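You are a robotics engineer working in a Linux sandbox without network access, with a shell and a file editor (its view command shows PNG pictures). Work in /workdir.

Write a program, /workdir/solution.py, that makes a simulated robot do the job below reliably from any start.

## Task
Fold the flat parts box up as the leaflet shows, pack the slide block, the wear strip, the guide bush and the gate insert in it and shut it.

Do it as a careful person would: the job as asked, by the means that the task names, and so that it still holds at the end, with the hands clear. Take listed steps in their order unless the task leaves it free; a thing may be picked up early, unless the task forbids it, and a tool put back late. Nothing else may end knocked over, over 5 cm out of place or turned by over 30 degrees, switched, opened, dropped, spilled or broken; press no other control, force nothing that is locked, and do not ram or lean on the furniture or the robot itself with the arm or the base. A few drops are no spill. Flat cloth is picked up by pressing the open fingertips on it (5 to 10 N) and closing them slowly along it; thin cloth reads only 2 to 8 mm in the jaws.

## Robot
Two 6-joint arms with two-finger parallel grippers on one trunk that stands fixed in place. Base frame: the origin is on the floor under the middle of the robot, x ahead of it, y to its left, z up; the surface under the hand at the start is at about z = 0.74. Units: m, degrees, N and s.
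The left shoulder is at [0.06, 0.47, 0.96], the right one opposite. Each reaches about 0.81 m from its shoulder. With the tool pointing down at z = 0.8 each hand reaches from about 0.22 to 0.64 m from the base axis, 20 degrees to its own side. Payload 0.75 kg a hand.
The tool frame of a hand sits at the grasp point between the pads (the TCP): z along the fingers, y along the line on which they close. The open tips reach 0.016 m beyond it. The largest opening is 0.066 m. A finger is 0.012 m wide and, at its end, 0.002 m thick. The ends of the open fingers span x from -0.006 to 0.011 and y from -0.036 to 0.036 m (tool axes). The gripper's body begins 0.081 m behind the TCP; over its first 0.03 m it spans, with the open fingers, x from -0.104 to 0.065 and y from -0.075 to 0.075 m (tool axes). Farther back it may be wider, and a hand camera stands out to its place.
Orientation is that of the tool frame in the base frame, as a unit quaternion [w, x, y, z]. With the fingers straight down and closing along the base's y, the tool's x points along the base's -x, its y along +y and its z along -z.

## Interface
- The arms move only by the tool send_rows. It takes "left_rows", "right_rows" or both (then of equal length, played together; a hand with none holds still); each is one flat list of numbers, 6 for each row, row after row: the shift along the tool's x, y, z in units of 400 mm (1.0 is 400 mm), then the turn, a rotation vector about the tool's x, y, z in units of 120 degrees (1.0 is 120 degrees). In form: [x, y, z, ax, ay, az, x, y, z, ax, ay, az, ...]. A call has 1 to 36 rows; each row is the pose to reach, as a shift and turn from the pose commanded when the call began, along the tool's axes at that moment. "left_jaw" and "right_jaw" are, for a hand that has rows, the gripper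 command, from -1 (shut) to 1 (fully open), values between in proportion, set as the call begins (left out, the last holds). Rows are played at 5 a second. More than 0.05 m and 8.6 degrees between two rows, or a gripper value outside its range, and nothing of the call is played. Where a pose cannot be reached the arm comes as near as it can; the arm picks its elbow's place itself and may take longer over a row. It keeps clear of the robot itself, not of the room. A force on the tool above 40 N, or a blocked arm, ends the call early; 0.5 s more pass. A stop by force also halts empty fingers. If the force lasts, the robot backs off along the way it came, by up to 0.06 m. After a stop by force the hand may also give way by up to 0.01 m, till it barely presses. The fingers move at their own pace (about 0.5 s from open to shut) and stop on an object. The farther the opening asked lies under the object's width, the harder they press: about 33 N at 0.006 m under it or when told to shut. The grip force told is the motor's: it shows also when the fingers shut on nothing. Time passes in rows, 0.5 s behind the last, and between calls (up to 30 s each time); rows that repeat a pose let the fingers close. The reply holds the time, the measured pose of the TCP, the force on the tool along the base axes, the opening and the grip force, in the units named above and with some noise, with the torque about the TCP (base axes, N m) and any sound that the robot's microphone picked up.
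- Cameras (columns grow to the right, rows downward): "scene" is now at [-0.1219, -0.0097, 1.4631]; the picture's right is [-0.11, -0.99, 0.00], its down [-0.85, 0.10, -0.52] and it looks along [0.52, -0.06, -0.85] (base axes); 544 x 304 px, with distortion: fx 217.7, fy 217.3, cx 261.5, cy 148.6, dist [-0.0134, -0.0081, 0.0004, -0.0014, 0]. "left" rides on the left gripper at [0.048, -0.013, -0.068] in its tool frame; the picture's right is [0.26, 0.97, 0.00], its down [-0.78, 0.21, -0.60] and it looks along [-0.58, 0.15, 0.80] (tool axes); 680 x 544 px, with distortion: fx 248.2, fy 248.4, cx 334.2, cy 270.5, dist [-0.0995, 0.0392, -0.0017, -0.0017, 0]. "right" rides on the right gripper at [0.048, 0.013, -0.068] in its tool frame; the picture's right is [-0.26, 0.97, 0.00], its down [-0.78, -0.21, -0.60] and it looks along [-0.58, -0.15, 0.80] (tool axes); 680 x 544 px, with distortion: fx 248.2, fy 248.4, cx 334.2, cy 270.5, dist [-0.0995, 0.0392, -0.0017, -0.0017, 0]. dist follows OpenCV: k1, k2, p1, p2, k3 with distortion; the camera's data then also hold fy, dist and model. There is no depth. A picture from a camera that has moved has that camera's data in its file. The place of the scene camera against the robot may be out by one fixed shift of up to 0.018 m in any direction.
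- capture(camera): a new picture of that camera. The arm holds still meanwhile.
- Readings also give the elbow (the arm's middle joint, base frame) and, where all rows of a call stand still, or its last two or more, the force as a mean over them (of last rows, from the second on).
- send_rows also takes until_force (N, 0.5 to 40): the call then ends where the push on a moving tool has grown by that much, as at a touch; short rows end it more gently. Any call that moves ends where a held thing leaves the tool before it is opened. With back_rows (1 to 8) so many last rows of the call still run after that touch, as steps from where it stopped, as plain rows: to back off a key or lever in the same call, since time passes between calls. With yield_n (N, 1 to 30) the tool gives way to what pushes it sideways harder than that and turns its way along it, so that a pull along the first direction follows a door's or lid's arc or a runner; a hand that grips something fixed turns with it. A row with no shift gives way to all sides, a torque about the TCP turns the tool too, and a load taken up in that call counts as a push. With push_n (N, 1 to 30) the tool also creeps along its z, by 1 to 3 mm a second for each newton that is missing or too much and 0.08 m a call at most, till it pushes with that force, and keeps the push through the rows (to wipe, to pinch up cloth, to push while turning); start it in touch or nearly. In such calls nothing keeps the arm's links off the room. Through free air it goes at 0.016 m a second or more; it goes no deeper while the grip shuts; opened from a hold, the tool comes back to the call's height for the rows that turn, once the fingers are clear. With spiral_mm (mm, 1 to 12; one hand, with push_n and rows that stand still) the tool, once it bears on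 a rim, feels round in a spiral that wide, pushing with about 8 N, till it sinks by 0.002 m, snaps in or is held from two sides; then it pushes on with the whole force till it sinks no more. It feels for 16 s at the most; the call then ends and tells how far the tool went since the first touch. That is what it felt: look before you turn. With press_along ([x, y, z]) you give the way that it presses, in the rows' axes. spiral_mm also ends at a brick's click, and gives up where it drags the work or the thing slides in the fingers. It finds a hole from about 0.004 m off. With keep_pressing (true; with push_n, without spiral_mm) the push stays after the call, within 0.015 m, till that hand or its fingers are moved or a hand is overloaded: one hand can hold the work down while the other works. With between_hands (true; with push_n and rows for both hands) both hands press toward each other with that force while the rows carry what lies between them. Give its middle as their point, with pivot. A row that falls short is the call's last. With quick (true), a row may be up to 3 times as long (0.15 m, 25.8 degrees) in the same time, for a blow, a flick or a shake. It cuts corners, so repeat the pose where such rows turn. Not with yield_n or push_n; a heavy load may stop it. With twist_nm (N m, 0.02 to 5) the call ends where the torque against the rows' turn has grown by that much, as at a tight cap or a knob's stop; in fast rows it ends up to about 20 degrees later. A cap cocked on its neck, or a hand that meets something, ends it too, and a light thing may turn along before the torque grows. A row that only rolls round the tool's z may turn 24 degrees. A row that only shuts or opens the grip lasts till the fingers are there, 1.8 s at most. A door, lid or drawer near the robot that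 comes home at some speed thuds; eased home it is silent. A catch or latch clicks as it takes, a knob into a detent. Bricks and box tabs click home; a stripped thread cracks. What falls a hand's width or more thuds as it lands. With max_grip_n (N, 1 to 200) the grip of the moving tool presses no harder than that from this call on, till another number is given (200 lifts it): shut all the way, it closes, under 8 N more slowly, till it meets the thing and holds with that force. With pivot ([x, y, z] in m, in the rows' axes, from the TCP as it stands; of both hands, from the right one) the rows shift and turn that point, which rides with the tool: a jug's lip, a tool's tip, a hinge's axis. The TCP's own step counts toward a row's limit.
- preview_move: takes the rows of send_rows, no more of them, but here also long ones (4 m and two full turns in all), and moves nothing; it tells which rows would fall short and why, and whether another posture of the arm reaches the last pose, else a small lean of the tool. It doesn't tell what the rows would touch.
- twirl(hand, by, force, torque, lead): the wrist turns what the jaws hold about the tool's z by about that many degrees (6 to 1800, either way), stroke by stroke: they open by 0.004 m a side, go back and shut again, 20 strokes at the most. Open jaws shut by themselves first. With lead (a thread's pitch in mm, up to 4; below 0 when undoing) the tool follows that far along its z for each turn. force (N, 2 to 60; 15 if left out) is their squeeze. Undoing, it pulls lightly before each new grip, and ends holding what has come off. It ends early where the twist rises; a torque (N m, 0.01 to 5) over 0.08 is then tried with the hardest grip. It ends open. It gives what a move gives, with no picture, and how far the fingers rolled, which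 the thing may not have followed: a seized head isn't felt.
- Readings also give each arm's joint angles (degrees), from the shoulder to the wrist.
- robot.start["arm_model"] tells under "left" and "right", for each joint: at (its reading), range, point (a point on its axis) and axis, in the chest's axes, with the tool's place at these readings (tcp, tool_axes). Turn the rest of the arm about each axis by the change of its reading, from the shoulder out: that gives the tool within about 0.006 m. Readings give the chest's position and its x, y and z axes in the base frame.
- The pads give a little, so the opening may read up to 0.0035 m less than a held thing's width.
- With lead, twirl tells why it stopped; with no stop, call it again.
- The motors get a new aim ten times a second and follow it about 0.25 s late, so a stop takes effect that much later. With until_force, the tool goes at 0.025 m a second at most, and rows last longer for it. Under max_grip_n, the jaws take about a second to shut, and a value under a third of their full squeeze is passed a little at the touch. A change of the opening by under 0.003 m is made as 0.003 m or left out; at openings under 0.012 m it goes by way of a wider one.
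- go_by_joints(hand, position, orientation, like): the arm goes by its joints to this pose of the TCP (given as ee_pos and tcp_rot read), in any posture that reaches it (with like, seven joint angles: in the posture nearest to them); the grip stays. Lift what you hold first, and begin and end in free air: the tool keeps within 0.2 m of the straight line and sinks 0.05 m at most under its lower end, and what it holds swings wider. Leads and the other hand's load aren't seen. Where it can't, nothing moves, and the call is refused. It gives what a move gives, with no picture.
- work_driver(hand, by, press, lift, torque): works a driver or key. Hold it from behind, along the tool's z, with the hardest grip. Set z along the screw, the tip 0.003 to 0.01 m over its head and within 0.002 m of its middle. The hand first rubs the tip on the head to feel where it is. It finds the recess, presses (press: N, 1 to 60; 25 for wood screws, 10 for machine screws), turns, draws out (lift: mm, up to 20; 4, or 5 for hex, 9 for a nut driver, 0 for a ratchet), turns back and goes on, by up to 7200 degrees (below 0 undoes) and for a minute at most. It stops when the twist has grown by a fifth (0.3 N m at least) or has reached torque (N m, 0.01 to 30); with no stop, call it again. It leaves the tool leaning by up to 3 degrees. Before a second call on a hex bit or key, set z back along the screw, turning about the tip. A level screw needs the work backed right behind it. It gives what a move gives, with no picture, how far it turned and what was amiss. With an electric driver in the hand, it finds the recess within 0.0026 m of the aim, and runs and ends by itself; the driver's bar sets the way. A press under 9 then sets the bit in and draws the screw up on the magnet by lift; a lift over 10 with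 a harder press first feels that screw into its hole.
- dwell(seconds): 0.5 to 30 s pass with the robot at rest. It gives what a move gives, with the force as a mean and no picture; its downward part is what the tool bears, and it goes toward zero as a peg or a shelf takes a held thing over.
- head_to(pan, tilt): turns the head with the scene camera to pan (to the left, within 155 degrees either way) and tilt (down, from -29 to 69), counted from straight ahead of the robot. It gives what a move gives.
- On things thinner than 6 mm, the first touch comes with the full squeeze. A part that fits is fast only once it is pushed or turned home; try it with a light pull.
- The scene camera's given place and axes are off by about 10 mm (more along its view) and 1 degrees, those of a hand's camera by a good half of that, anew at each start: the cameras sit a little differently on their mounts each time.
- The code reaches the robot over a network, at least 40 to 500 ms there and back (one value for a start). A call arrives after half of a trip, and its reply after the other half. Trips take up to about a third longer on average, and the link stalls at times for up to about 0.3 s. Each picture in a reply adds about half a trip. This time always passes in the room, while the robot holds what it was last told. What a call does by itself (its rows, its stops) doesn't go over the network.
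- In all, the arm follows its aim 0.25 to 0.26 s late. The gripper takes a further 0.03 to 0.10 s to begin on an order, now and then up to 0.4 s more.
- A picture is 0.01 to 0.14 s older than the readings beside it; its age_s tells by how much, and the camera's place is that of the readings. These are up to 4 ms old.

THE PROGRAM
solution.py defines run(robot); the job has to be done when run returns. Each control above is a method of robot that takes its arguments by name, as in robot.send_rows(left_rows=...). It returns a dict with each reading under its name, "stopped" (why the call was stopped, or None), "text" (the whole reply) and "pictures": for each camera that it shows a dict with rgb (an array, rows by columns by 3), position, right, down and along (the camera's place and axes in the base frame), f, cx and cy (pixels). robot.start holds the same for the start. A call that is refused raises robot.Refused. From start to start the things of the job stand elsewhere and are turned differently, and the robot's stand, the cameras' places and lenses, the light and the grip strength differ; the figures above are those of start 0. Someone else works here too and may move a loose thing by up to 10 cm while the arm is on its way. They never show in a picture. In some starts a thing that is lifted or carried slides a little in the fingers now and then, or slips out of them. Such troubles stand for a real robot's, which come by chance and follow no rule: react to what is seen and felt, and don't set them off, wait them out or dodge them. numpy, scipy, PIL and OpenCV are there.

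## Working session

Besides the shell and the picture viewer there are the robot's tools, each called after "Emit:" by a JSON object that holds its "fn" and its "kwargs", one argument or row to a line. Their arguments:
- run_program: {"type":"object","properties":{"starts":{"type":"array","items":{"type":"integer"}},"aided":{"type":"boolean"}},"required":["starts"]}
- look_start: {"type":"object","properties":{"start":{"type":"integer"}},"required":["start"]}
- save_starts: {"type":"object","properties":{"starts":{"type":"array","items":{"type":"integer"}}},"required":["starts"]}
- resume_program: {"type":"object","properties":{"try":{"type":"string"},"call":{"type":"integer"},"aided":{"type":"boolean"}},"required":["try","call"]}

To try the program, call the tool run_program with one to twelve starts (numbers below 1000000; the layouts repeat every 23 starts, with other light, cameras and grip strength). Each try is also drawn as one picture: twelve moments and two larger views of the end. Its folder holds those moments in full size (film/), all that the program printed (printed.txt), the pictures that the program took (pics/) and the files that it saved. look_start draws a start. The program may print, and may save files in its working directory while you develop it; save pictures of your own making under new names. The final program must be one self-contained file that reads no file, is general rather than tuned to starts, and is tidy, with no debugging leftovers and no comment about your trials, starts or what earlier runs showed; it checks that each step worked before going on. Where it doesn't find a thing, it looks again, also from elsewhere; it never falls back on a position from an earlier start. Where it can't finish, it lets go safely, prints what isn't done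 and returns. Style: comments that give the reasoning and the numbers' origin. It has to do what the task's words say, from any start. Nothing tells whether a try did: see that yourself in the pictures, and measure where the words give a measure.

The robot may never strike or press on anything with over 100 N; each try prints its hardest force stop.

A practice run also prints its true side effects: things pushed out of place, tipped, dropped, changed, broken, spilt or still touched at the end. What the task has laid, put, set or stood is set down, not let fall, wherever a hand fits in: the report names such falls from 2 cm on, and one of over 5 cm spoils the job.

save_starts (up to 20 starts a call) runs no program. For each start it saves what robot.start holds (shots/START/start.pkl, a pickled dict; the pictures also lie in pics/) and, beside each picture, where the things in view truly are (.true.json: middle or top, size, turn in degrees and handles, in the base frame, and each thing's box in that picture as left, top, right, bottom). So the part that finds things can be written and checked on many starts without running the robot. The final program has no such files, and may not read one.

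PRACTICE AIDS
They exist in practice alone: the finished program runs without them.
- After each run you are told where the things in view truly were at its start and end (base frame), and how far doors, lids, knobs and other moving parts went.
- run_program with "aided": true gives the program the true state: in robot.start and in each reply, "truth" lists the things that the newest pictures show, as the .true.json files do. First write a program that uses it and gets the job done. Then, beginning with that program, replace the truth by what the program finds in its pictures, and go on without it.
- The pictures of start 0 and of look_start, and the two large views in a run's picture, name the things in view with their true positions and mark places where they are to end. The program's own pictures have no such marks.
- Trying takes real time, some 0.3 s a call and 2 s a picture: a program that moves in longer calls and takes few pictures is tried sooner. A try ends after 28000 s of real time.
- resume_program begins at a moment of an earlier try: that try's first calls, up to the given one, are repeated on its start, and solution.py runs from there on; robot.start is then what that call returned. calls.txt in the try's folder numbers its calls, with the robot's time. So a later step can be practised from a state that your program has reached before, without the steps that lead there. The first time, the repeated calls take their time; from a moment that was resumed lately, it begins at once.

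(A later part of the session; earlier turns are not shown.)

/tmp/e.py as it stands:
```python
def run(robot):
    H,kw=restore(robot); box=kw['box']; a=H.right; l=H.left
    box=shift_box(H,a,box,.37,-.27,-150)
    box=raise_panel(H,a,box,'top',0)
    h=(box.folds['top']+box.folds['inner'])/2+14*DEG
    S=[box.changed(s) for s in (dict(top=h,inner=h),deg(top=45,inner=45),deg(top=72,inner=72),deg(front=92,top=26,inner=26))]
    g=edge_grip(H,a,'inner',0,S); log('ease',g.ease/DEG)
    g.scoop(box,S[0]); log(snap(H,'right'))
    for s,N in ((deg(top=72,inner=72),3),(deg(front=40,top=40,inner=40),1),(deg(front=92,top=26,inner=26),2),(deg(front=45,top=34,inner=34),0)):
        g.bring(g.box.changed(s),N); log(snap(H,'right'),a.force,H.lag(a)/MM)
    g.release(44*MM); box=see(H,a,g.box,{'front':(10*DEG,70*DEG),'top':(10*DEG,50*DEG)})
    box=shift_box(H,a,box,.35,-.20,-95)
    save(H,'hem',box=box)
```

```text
Stopped: the front wall's tabs are not in their slots. Not done: roll the front wall and lock its tabs; fold the right wing; fold the left wing; fold the flap; raise the back wall; pack the slide block; pack the wear strip; pack the guide bush; pack the gate insert; shut the lid.

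start 61: the program ran to its end; ended at 1664 s after 1118 calls; force stops 1, the hardest at 44 N; side effects: none; picture: runs/079_start61/film.png
truly, at the start (base frame, m): flat parts box middle [0.423, -0.075, 0.741], turned -166.0 degrees; slide block middle [0.492, 0.29, 0.761], turned -84.0 degrees; flat parts box inside top [0.423, -0.076, 0.743], turned -166.0 degrees; wear strip middle [0.415, 0.19, 0.76], turned -84.0 degrees; guide bush middle [0.502, 0.199, 0.761], turned -84.0 degrees; gate insert middle [0.405, 0.281, 0.76], turned -84.0 degrees; flat parts box right front ear middle [0.287, -0.008, 0.741], turned to -0.0 degrees (shut 90.0, open 0.0); flat parts box right side middle [0.31, -0.102, 0.741], turned to 0.0 degrees (shut 90.0, open 0.0); flat parts box front wall middle [0.4, 0.019, 0.741], turned to -0.0 degrees (shut 90.0, open 0.0); flat parts box wall top middle [0.393, 0.046, 0.741], turned to -0.0 degrees (shut 90.0, open 0.0); grey kit board middle [0.445, 0.24, 0.746], turned -84.0 degrees; flat parts box inner wall middle [0.387, 0.072, 0.741], turned to -0.0 degrees (shut 90.0, open 0.0); flat parts box right back ear middle [0.333, -0.195, 0.741], turned to 0.0 degrees (shut 90.0, open 0.0); flat parts box back wall middle [0.445, -0.168, 0.741], turned to -0.0 degrees (shut 90.0, open 0.0); flat parts box left front ear middle [0.512, 0.047, 0.741], turned to -0.0 degrees (shut 90.0, open 0.0); flat parts box left side middle [0.536, -0.047, 0.741], turned to 0.0 degrees (shut 90.0, open 0.0)
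truly, at the end (base frame, m): flat parts box middle [0.342, -0.154, 0.741], turned -159.0 degrees; slide block middle [0.387, -0.165, 0.752], turned -69.0 degrees; flat parts box inside top [0.343, -0.156, 0.743], turned -159.0 degrees; wear strip middle [0.318, -0.194, 0.751], turned -69.0 degrees; guide bush middle [0.367, -0.119, 0.752], turned -3.0 degrees; gate insert middle [0.302, -0.148, 0.751], turned 19.0 degrees; flat parts box right back ear middle [0.306, -0.241, 0.766], turned to 89.6 degrees (shut 90.0, open 0.0); grey kit board middle [0.445, 0.24, 0.746], turned -84.0 degrees; flat parts box back wall middle [0.368, -0.222, 0.766], turned to 87.4 degrees (shut 90.0, open 0.0); flat parts box right lid wing middle [0.261, -0.189, 0.772], turned to 87.7 degrees (shut 90.0, open 0.0); flat parts box lid middle [0.345, -0.161, 0.79], turned to 92.8 degrees (shut 90.0, open 0.0); flat parts box right side middle [0.256, -0.186, 0.766], turned to 89.2 degrees (shut 90.0, open 0.0); flat parts box left back ear middle [0.426, -0.195, 0.766], turned to 89.7 degrees (shut 90.0, open 0.0); blue t-shirt middle [0.542, -0.573, 0.784], its own corners (two of the hem, then the upper outer ends) [[0.586, -0.473, 0.742], [0.567, -0.505, 0.741], [0.485, -0.462, 0.758], [0.518, -0.475, 0.744]], the middle of its top edge [0.519, -0.638, 0.81], 13% lying open; flat parts box left lid wing middle [0.425, -0.127, 0.772], turned to 89.7 degrees (shut 90.0, open 0.0); flat parts box wall top middle [0.318, -0.09, 0.791], turned to 79.0 degrees (shut 90.0, open 0.0)
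truly, parts that move: flat parts box right front ear turns from 90 (shut) to 0 (open) degrees: -0 at the start, -21.4 to 155 on the way, 89.6 at the end; flat parts box right side turns from 90 (shut) to 0 (open) degrees: 0 at the start, -0.2 to 147.2 on the way, 89.2 at the end; flat parts box front wall turns from 90 (shut) to 0 (open) degrees: -0 at the start, -0.8 to 90.6 on the way, 89.5 at the end; flat parts box wall top turns from 90 (shut) to 0 (open) degrees: -0 at the start, -0 to 81 on the way, 79 at the end; flat parts box inner wall turns from 90 (shut) to 0 (open) degrees: -0 at the start, -0.3 to 139.2 on the way, 100 at the end; flat parts box right back ear turns from 90 (shut) to 0 (open) degrees: 0 at the start, -21.5 to 155.1 on the way, 89.6 at the end; flat parts box back wall turns from 90 (shut) to 0 (open) degrees: -0 at the start, -1.4 to 90.5 on the way, 87.4 at the end; flat parts box left front ear turns from 90 (shut) to 0 (open) degrees: -0 at the start, -18.3 to 157.1 on the way, 89.6 at the end
mishap: stopped in row 10 (right hand): the held thing left the tool; the commanded pose is now the measured one
mishap: stopped in row 4 (right hand): the force on the tool passed its limit at 44 N (the readings are from after the stop); the commanded pose is now the measured one

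start 66: the program ran to its end; ended at 1385 s after 990 calls; force stops 0; side effects: none; picture: runs/079_start66/film.png
truly, at the start (base frame, m): flat parts box middle [0.339, -0.151, 0.741], turned -79.0 degrees; slide block middle [0.481, 0.127, 0.761], turned -177.0 degrees; flat parts box inside top [0.341, -0.15, 0.743], turned -79.0 degrees; wear strip middle [0.384, 0.209, 0.76], turned -177.0 degrees; guide bush middle [0.389, 0.122, 0.761], turned -177.0 degrees; gate insert middle [0.476, 0.214, 0.76], turned -177.0 degrees; grey kit board middle [0.433, 0.177, 0.746], turned -177.0 degrees; flat parts box left side middle [0.317, -0.037, 0.741], turned to 0.0 degrees (shut 90.0, open 0.0); flat parts box front wall middle [0.245, -0.169, 0.741], turned to -0.0 degrees (shut 90.0, open 0.0); flat parts box back wall middle [0.434, -0.132, 0.741], turned to -0.0 degrees (shut 90.0, open 0.0); flat parts box wall top middle [0.217, -0.174, 0.741], turned to -0.0 degrees (shut 90.0, open 0.0); flat parts box left back ear middle [0.411, -0.019, 0.741], turned to 0.0 degrees (shut 90.0, open 0.0); flat parts box left front ear middle [0.221, -0.055, 0.741], turned to -0.0 degrees (shut 90.0, open 0.0); flat parts box right side middle [0.361, -0.265, 0.741], turned to 0.0 degrees (shut 90.0, open 0.0); flat parts box inner wall middle [0.19, -0.18, 0.741], turned to -0.0 degrees (shut 90.0, open 0.0); flat parts box right front ear middle [0.266, -0.283, 0.741], turned to -0.0 degrees (shut 90.0, open 0.0)
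truly, at the end (base frame, m): flat parts box middle [0.329, -0.145, 0.741], turned -158.0 degrees; slide block middle [0.372, -0.156, 0.752], turned 111.0 degrees; flat parts box inside top [0.33, -0.147, 0.743], turned -158.0 degrees; wear strip middle [0.307, -0.183, 0.751], turned -69.0 degrees; guide bush middle [0.354, -0.11, 0.752], turned -96.0 degrees; gate insert middle [0.29, -0.139, 0.751], turned -160.0 degrees; flat parts box right back ear middle [0.295, -0.233, 0.766], turned to 89.6 degrees (shut 90.0, open 0.0); flat parts box back wall middle [0.356, -0.213, 0.766], turned to 87.4 degrees (shut 90.0, open 0.0); grey kit board middle [0.433, 0.177, 0.746], turned -177.0 degrees; flat parts box right lid wing middle [0.25, -0.181, 0.772], turned to 90.5 degrees (shut 90.0, open 0.0); flat parts box lid middle [0.332, -0.152, 0.79], turned to 92.6 degrees (shut 90.0, open 0.0); flat parts box right side middle [0.244, -0.179, 0.766], turned to 89.2 degrees (shut 90.0, open 0.0); flat parts box left back ear middle [0.414, -0.185, 0.766], turned to 89.4 degrees (shut 90.0, open 0.0); flat parts box left lid wing middle [0.411, -0.117, 0.772], turned to 91.0 degrees (shut 90.0, open 0.0); flat parts box wall top middle [0.304, -0.082, 0.791], turned to 81.8 degrees (shut 90.0, open 0.0); flat parts box right front ear middle [0.246, -0.105, 0.766], turned to 89.6 degrees (shut 90.0, open 0.0)
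truly, parts that move: flat parts box left side turns from 90 (shut) to 0 (open) degrees: 0 at the start, 0 to 147.6 on the way, 90 at the end; flat parts box front wall turns from 90 (shut) to 0 (open) degrees: -0 at the start, -1.9 to 90.7 on the way, 89.5 at the end; flat parts box back wall turns from 90 (shut) to 0 (open) degrees: -0 at the start, -1.4 to 90.5 on the way, 87.4 at the end; flat parts box wall top turns from 90 (shut) to 0 (open) degrees: -0 at the start, -0.1 to 83.7 on the way, 81.8 at the end; flat parts box left back ear turns from 90 (shut) to 0 (open) degrees: 0 at the start, -23.3 to 160.9 on the way, 89.4 at the end; flat parts box left front ear turns from 90 (shut) to 0 (open) degrees: -0 at the start, -23.1 to 159 on the way, 89.6 at the end; flat parts box right side turns from 90 (shut) to 0 (open) degrees: 0 at the start, 0 to 148.2 on the way, 89.2 at the end; flat parts box inner wall turns from 90 (shut) to 0 (open) degrees: -0 at the start, -0.2 to 137.3 on the way, 97.2 at the end
```

```bash
cd /workdir && cp -r src dev/src_079; for s in 54 57 62 56 59 51 47 50 53 55 61 66; do echo -n "$s: "; awk '/^STEP 8/{p=1} /^STEP 9/{p=0} p' runs/079_start$s/log.txt | grep -oE "^ roll|SABOTAGE|  pressed|  slid|heard: click, click|heard: [a-z]+|STOP.*(force|left the tool|reach)|MISHAP the.*" | sed -E 's/STOP.*(force|left the tool|reach)/STOP-\1/; s/ roll/|R/; s/  pressed/p/; s/  slid/s/; s/heard: //; s/click, click/CLICK/' | tr '\n' ' '; echo; done; python3 dev/show.py 79:55 8 8 | cut -c1-120
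```

```text
54: |R SABOTAGE |R STOP-left the tool p s s p s s p STOP-force p s s p s s p s s thud |R p s s p CLICK STOP-force 
57: STOP-force |R STOP-force |R p s s p CLICK s 
62: |R p s s p CLICK s 
56: |R SABOTAGE |R STOP-force |R STOP-left the tool p CLICK s 
59: |R p s s p CLICK s 
51: |R p CLICK s 
47: |R SABOTAGE |R STOP-force |R STOP-left the tool STOP-left the tool p s s p CLICK s 
50: |R p s s p CLICK s 
53: |R SABOTAGE |R STOP-force |R STOP-force |R p s s p CLICK s 
55: STOP-force |R SABOTAGE |R STOP-force |R STOP-force |R STOP-force 
61: |R STOP-force |R p s s p CLICK s 
66: |R p s CLICK s 
== 079_start55
STEP 8 roll the front wall and lock its tabs call 322 t=490 real 802
 pump front
 STOP 1, the hardest at 40 N / stopped in row 3 (right hand): the force on the tool passed its limit at 40 N ; 
 MISHAP stopped in row 3 (right hand): the force on the tool passed its limit at 40 N ; 
 seen 339 fit 0.98 doubt 1 err -1 -1 -0 WT-4 | [400 -267 y-140] WT=5
 slide to [370 -270 y-150] R
 seen 342 fit 0.98 err -0 -1 -0 WT-4 | [400 -267 y-140]
 grip 2.0 [-1.3 -0.6 -0.8] seen 358 fit 0.98 err -0 -1 -0 WT-4 | [373.1 -269.5 y-149.0]
 pump front
 seen 361 fit 0.97 err -0 -0 -0 WT-4 | [373 -269 y-149]
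 seen 379 fit 0.96 doubt 0 err -1 0 0 WT-4 | [403 -302 y-145] LS=84 FW=21
 tight stand 0.97
 slide to [365 -155 y-88] RS
 seen 382 fit 0.96 err -1 0 -0 WT-4 | [403 -302 y-145]
 grip 2.0 [0.1 1.4 1.1] seen 395 fit 0.98 err 1 1 -0 WT-4 | [362.1 -157.5 y-88.0]
 roll
 seen 398 fit 0.98 err 1 0 -0 WT-4 | [362 -157 y-88]
 grip 2.0 [0.5 -1.5 1.2] seen 410 fit 0.97 err -0 -0 -0 WT-4 LBE-3 | [363.1 -156.5 y-87.0]
 [362 -152 742 y-86 t0] LS=82 FW=39 LBE=90 B[-111 32] A[-45 34] w65 [1 -3 0]
 [366 -154 742 y-84 t0] LS=92 FW=83 RFE=88 LFE=89 B[-71. 53] A[-15 88] w65 [-0 -6 0]
 [366 -153 741 y-84 t0] FW=40 RFE=84 B[-119 22. ] A[-53 22] w65 [-0 -6 0]
 seen 426 fit 0.93 doubt 0 err 0 -2 -0 WT-4 LFE-4 LBE-5 | [369 -156 y-84]
 [366 -153 741 y-84 t0] FW=51 B[-106 35] A[-40 40] w65 [0. -6 0]
 [366 -154 742 y-84 t0] FW=89 RFE=89 B[-72 51. ] A[-16 85] w65 [-0 -6 1. ]
 seen 436 fit 0.85 doubt 1 err -1 -0 -0 WT-4 LBE-3 | [369 -157 y-84]
 [366 -153 742 y-84 t1] FW=85 LBE=92 B[-74 51] A[-27 80] w55 [-0 -6 1]
 [366 -153 741 y-84 t0] B[-75 49] A[-37 73] w44 [-0 -6 1]
 [366 -153 741 y-84 t0] B[-75 50] A[-47. 68] w33 [-0 -6 1]
 [366 -153 741 y-84 t0] RS=86 FW=83 WT=8 IW=111 B[-78. 47.] A[-44 47] w33 [-0 -6 1]
 [366 -153 741 y-84 t0] RS=89 FW=90 WT=12 IW=136 B[-72 33] A[-50 34] w22 [-0 -6 1]
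 [366 -153 741 y-84 t0] WT=37 IW=130 B[-70. 22] A[-55 23. ] w14 [-0 -6 1]
 [366 -153 741 y-84 t0] WT=55 IW=124 B[-69 20] A[-61 20] w8 [-0 -7 1]
 SABOTAGE [365 -153 742 y-85 t0] LS=89 WT=63 IW=108 LBE=86
 seen 473 fit 0.94 doubt 0 err 2 0 -0 | [352 -162 y-86] RS=83 LS=84 FW=52 WT=32 IW=76 RFE=84 LFE=86
 tight stand 0.96
 slide to [365 -170 y-83] RS
 seen 476 fit 0.95 err 1 -0 -0 | [352 -162 y-86]
 grip 2.0 [0.9 -0.9 1.1] seen 488 fit 0.95 err -0 -1 -1 | [363.1 -169.5 y-82.0]
 roll
 grip 2.0 [-0.3 -0.6 0.2] seen 500 fit 0.96 err 0 -0 -0 | [362.1 -169.5 y-82.0]
 [360 -165 741 y-82 t0] LS=82 LBE=88 B[-101 36. ] A[-36 46] w65 [1 -1 0. ]
 [361 -165 741 y-81 t0] LS=92 FW=88 RFE=89 LFE=90 B[-72. 47] A[-16 82] w65 [0 -4 0]
 seen 510 fit 0.94 doubt 2 err -1 -1 -0 | [364 -168 y-81]
 [362 -165 741 y-81 t0] RFE=91 B[-71 50] A[-25 79] w55 [0 -4 0]
 [362 -165 741 y-81 t0] RFE=89 B[-72 50. ] A[-35 73] w43 [0 -4 0]
 [362 -165 741 y-81 t0] RFE=91 B[-71. 50] A[-43 68] w32 [0 -4 0]
 [362 -165 741 y-81 t0] FW=90 RFE=93 B[-68 51] A[-34 52] w34 [0 -4 0]
 STOP 2, the hardest at 47 N / stopped in row 3 (right hand): the force on the tool passed its limit at 47 N ; 
 MISHAP stopped in row 3 (right hand): the force on the tool passed its limit at 47 N ; 
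 seen 532 fit 0.91 doubt 0 err 1 -0 -0 | [375 -166 y-81] LS=84 FW=52 WT=34 LBE=86 RFE=84 LFE=86
 tight stand 0.96
 slide to [365 -170 y-83] RS
 route room -3 of -3
 seen 535 fit 0.94 err 1 -0 -0 | [375 -166 y-81]
 route room -3 of -3
 grip 2.0 [-0.4 -0.1 0.8] seen 550 fit 0.94 err -0 -1 -1 | [365.1 -168.5 y-83.0]
 roll
 grip 2.0 [-1.2 -0.8 0.9] seen 565 fit 0.98 err 0 -0 -1 | [365.1 -168.5 y-82.0]
 [362 -164 741 y-82 t0] LS=82 LBE=89 B[-101. 35] A[-35 45] w65 [0 -1 0]
 [363 -163 741 y-82 t0] LS=92 FW=88 IW=74 RFE=89 LFE=90 B[-72 47] A[-17. 82] w65 [0 -5 1. ]
 seen 575 fit 0.93 doubt 2 err -1 -1 -1 | [366 -166 y-81]
 [364 -164 741 y-81 t0] B[-70 50] A[-24 79] w54 [0 -6. 1. ]
 [365 -164 741 y-81 t0] B[-72 49] A[-35 73] w43 [0 -6. 1. ]
 [365 -164 741 y-81 t0] FW=86 B[-72 49] A[-44. 68] w33 [0 -6 1]
 [365 -164 741 y-81 t0] FW=90 RFE=93 B[-67 52. ] A[-32 52] w35 [0 -6 1]
 STOP 3, the hardest at 55 N / stopped in row 3 (right hand): the force on the tool passed its limit at 55 N ; 
 MISHAP stopped in row 3 (right hand): the force on the tool passed its limit at 55 N ; 
 seen 597 fit 0.91 doubt 0 err 1 -0 -0 | [378 -165 y-81] LS=84 FW=52 LBE=86 RFE=84 LFE=86
 tight stand 0.96
 slide to [365 -170 y-83] RS
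 route room -2 of -2
 seen 600 fit 0.94 err 1 -0 -0 | [378 -165 y-81]
 route room -3 of -3
 grip 2.0 [0.9 -0.4 2.2] seen 613 fit 0.94 err 0 -1 -0 | [364.1 -168.5 y-83.0]
 roll
 grip 2.0 [-2.1 -1.1 -2.3] seen 628 fit 0.98 err -0 -1 -0 | [365.1 -167.5 y-83.0]
 [362 -164 741 y-82 t0] LS=81 LBE=89 B[-100 34] A[-35 44] w65 [-0 -1 -3]
 [364 -163 741 y-81 t0] LS=92 FW=86 RFE=89 LFE=90 B[-72 46] A[-16 81] w65 [-0 -5. -2]
 seen 638 fit 0.93 doubt 2 err -1 -1 -1 | [367 -166 y-81]
 [365 -164 741 y-81 t0] FW=88 B[-71 49] A[-25 79] w55 [-0 -5 -2]
 [365 -163 741 y-81 t0] FW=86 B[-73 50. ] A[-36 73] w43 [-0 -5 -2]
 [365 -163 741 y-81 t0] FW=89 RFE=91 B[-70 50] A[-42 68] w33 [-0 -5 -2]
 [365 -163 741 y-81 t0] RFE=93 B[-68 51] A[-34. 52] w34 [-0 -5 -2]
 STOP 4, the hardest at 61 N / stopped in row 4 (right hand): the force on the tool passed its limit at 61 N ; 
 MISHAP stopped in row 4 (right hand): the force on the tool passed its limit at 61 N ; 
 seen 660 fit 0.91 doubt 0 err 1 0 -0 | [379 -165 y-81] LS=84 FW=52 LBE=86 RFE=84 LFE=86
GAVE UP roll the front wall and lock its tabs the front wall's tabs are not in their slots
END FAILED t=977 real 1765 [376 -162 741 y-81 t0] RS=83 FW=52 WT=34 IW=75 RBE=83 RFE=84 LFE=86
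```

```bash
cd /workdir && cat dev/e.py && cat dev/x.sh && wc -l src/*.py
```

```text
LAST=None
_lock=Roll.lock; SAB=[True]
def lock(self):
    H=self.hands
    if not (SAB[0] and int(H.robot.start['right_ee_pos'][0]*1e4)%2): return _lock(self)
    SAB[0]=False; left=H.left
    y = carry(inverse(self.box.frame) @ self.arm.tool, finger(1, self.arm.width))[1] / MM; T=self.ridge(y+5.5)
    H.move(left, raised(backed(T, 50 * MM), 30 * MM), step=25 * MM, jaw=0); H.move(left, raised(T, 8 * MM)); H.settle(left)
    H.play(left, [Push(raised(T, -0.1 * MM * force), -Z * force) for force in (0, 6, 12, 14, 14)])
    H.slide(self.arm,[self.arm.goal],jaw=14*MM)
    log('  SABOTAGE',peek(H,left)); H.play(left, [Push(T, -Z * force) for force in (10, 3)])
    H.move(left, backed(T, 20 * MM), raised(backed(T, 80 * MM), 40 * MM), step=20 * MM)
Roll.lock=lock
#!/bin/bash
# x.sh [checkpoints...] : sources + debug helpers + dev/e.py
cd /workdir; for f in src/[a-y]_*.py dev/dbg.py dev/e.py; do cat $f; echo; echo; done > solution.py
for c in "$@"; do echo "CK['$c']='$(base64 -w0 $c)'" >> solution.py; python3 -c "import pickle,zlib;print('$c','resume call',pickle.loads(zlib.decompress(open('$c','rb').read()))['n'])"; done
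python3 -m py_compile solution.py && rm -rf __pycache__; python3 -m pyflakes solution.py 2>/dev/null | grep -i undefined
    88 src/a_head.py
   150 src/b_box.py
   109 src/c_view.py
   317 src/d_arm.py
   172 src/e_see.py
    85 src/f_survey.py
    72 src/g_follow.py
    72 src/h_bench.py
   267 src/i_fold.py
   116 src/j_roll.py
   164 src/k_pack.py
    89 src/m_shut.py
   485 src/n_job.py
  2186 total
```

```bash
cd /workdir && cat src/j_roll.py
```

```text
# ---------------------------------------------------------------- rolling the front wall
def holding_grip(hands, box):
    """The left hand's hold on the left back ear; it leans 36 degrees to leave the right hand room, its camera up."""
    inward = X * np.cos(36 * DEG) + Y * np.sin(36 * DEG)
    states = [box, box.bent(left_side=93)]
    grips = [Grip(hands, hands.left, "left back ear", np.array([-123, 102, 0]) * MM + Z * CARD / 2, inward, states, (side,))
             for side in (1, -1)]
    return min(grips, key=lambda grip: grip.tool(box)[2, 0])


class Roll:
    """The right hand straddles the front wall, raises it and hooks the inner wall down over the ears.

    Places are in mm and degrees in the box's axes, and are those of the outer fingertip."""
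    ALONG = 28   # right of the middle, so that the left hand can press on the wall's other end

    def __init__(self, hands, box):
        self.hands, self.arm, self.box = hands, hands.right, box
        self.hover = raised(self.straddle(-128, 0, 0, 66), 0.13)
        # A try that came as far as the slots leaves the top creased, and the ears low enough to pass.
        self.creased = box.folds["top"] > 22 * DEG

    def straddle(self, y, z, tilt, opening, lean=0):
        """The hand tilts outward over the wall and leans along it, to the right."""
        R = self.box.frame[:3, :3] @ turn(X * tilt * DEG) @ turn(Y * lean * DEG) @ axes(-Z, -Y)
        return placed(carry(self.box.frame, np.array([self.ALONG, y, z]) * MM), R, finger(1, opening * MM))

    def under_wall(self, angle):
        """The fingertip on the wall's outer face, just below where it bends; the tilt lifts the other finger over the hem."""
        tilt = 32 * np.clip((angle - 40) / 45, 0, 1)
        up = np.array([-np.cos(angle * DEG), np.sin(angle * DEG)])
        foot = np.array([-71.4, 1.4]) + 1.4 * np.array([-up[1], up[0]])
        back = np.array([-np.sin(tilt * DEG), np.cos(tilt * DEG)]) if angle < 90 - tilt else up
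        return (*(foot + (51 if self.creased else 55) * up - 6 * back), tilt)

    def ridge(self, y):
        """The left hand's shut tips on the wall's top, their 10 mm end across it."""
        R = self.box.frame[:3, :3] @ leaning(36 * DEG, -X, -X)
        return placed(carry(self.box.frame, np.array([-68, y, 55]) * MM), R, finger(1, 4 * MM))

    def ease(self):
        rolling = [self.straddle(*self.under_wall(angle), opening) for angle, opening in ((20, 66), (55, 66), (84, 66), (84, 34))]
        rolling.append(self.straddle(-73, 17, 0, 10, 27))
        return min(self.arm.path_ease(rolling), self.hands.left.ease(self.ridge(-62)), holding_grip(self.hands, self.box).ease)

    def play(self, rows, push=0, **options):
        self.hands.slide(self.arm, [Push(self.straddle(*row), self.box.frame[:3, 1] * push) for row in rows], **options)
        log('    ', peek(self.hands, self.arm), fing(self.arm, self.box), self.hands.left.lag() / MM)  #DBG

    def raise_wall(self, hold):
        hands, start = self.hands, self.box.folds["front"] / DEG
        y, z, tilt = self.under_wall(start)
        T = self.straddle(y - 6, z, tilt, 66)
        outside = self.straddle(y - 12, z, tilt, 66)
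        hands.move(self.arm, raised(outside, 70 * MM), raised(outside, 20 * MM), step=20 * MM, jaw=OPEN)
        hands.move(self.arm, T)
        hands.settle(self.arm)
        self.play([(*self.under_wall(angle), 66) for angle in np.arange(start, max(47, start + 1), 4)], 1)
        # Only an upright side lets the inner wall pass; the press keeps the box from sliding.
        hold.bring(hold.box.bent(left_side=93), 10)
        hands.play(hands.left, [Push(hold.tool(hold.box), -Z * 18)] * 2)
        self.play([(*self.under_wall(angle), 66) for angle in np.arange(84, max(47, start), -4)[::-1]], 3)

    def let_sink(self):
        self.play([(*self.under_wall(angle), 66) for angle in range(84, 29, -6)])
        self.hands.move(self.arm, raised(self.arm.aim, 70 * MM), step=20 * MM)

    def hook(self):
        """Close the inner finger onto the hem, which now points into the box, and take it down along the wall."""
        y0, z0, _ = self.under_wall(84)
        for opening in (55, 44, 34):
            self.play([(y0, z0, 32, opening)], 2, jaw=opening * MM, max_grip_n=FULL_GRIP)
        # The inner wall must meet the ears while it lies level. Then it presses them down and so sets the
        # sides upright; if it meets them at over 17 degrees, friction locks them.
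        y, z, _ = self.under_wall(85 if self.creased else 77)
        self.play([(y0 + (y - y0) * min(k / 3, 1), z - k / 2, 32 - 4 * k, 34, 3.3 * k) for k in range(1, 9)], 1)
        self.play([(y + 1, z, 0, w, 27) for z, w in ((42, 30), (38, 27), (34, 25), (30, 24))], 1, jaw=20 * MM, max_grip_n=10)
        self.play([(-77, z, 0, w, 27) for z, w in ((26, 22), (22, 20), (18, 18), (17, 16))], 1, jaw=12 * MM, max_grip_n=15)
        self.play([(-72.8, 17, 0, 10, 27)] * 4, jaw=0, max_grip_n=25)
        if not 5 * MM < self.arm.width < 14 * MM:
            raise Mishap("the inner wall did not come down between the fingers")

    def lock(self):
        """The squeeze has brought the tabs over their slots; a press of some 17 N on the wall's top sends them home.

        The inner finger's friction would hold the inner wall up, so that hand slides down the wall meanwhile."""
        hands, left = self.hands, self.hands.left
        y = carry(inverse(self.box.frame) @ self.arm.tool, finger(1, self.arm.width))[1] / MM
        T, clicks = self.ridge(y + 5.5), hands.clicks
        hands.move(left, raised(backed(T, 50 * MM), 30 * MM), step=25 * MM, jaw=0)
        for _ in range(6):
            try:
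                hands.move(left, raised(T, 8 * MM))
                hands.settle(left)
                hands.play(left, [Push(raised(T, -0.1 * MM * force), -Z * force) for force in (0, 6, 12, 16, 19, 21, 21)])
                log('     pressed', peek(hands, left), '%.1f' % (self.arm.width / MM), left.force, left.lag() / MM)  #DBG
                for squeeze in (4, 7):
                    hands.set_jaws(self.arm, 0, squeeze)
                    log('     eased', peek(hands, left), '%.1f' % (self.arm.width / MM), left.force, left.lag() / MM)  #DBG
                    hands.slide(self.arm, [Push(self.straddle(y, z, 0, 9, 27), -Z * 10) for z in (19, 17, 15, 14, 14)])
                    log('     slid', peek(hands, left), fing(self.arm, self.box), left.force, self.arm.force)  #DBG
                    hands.slide(self.arm, [self.straddle(y, z, 0, 9, 27) for z in (13, 13, 17, 22, 26)], jaw=12 * MM, max_grip_n=FULL_GRIP)
                    log('     opened', peek(hands, left), fing(self.arm, self.box), left.force)  #DBG
                    if hands.clicks >= clicks + 2:
                        break
                hands.play(left, [Push(T, -Z * force) for force in (16, 10, 3)])
            except Mishap as why:
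                print("pressing again:", why)
            if hands.clicks >= clicks + 2:
                break
            hands.set_jaws(self.arm, 0, 25)
        hands.move(left, backed(T, 20 * MM), raised(backed(T, 80 * MM), 40 * MM), step=20 * MM)

    def leave(self):
        self.hands.set_jaws(self.arm, 22 * MM)
        self.hands.move(self.arm, raised(self.arm.aim, 0.12), step=15 * MM)
```

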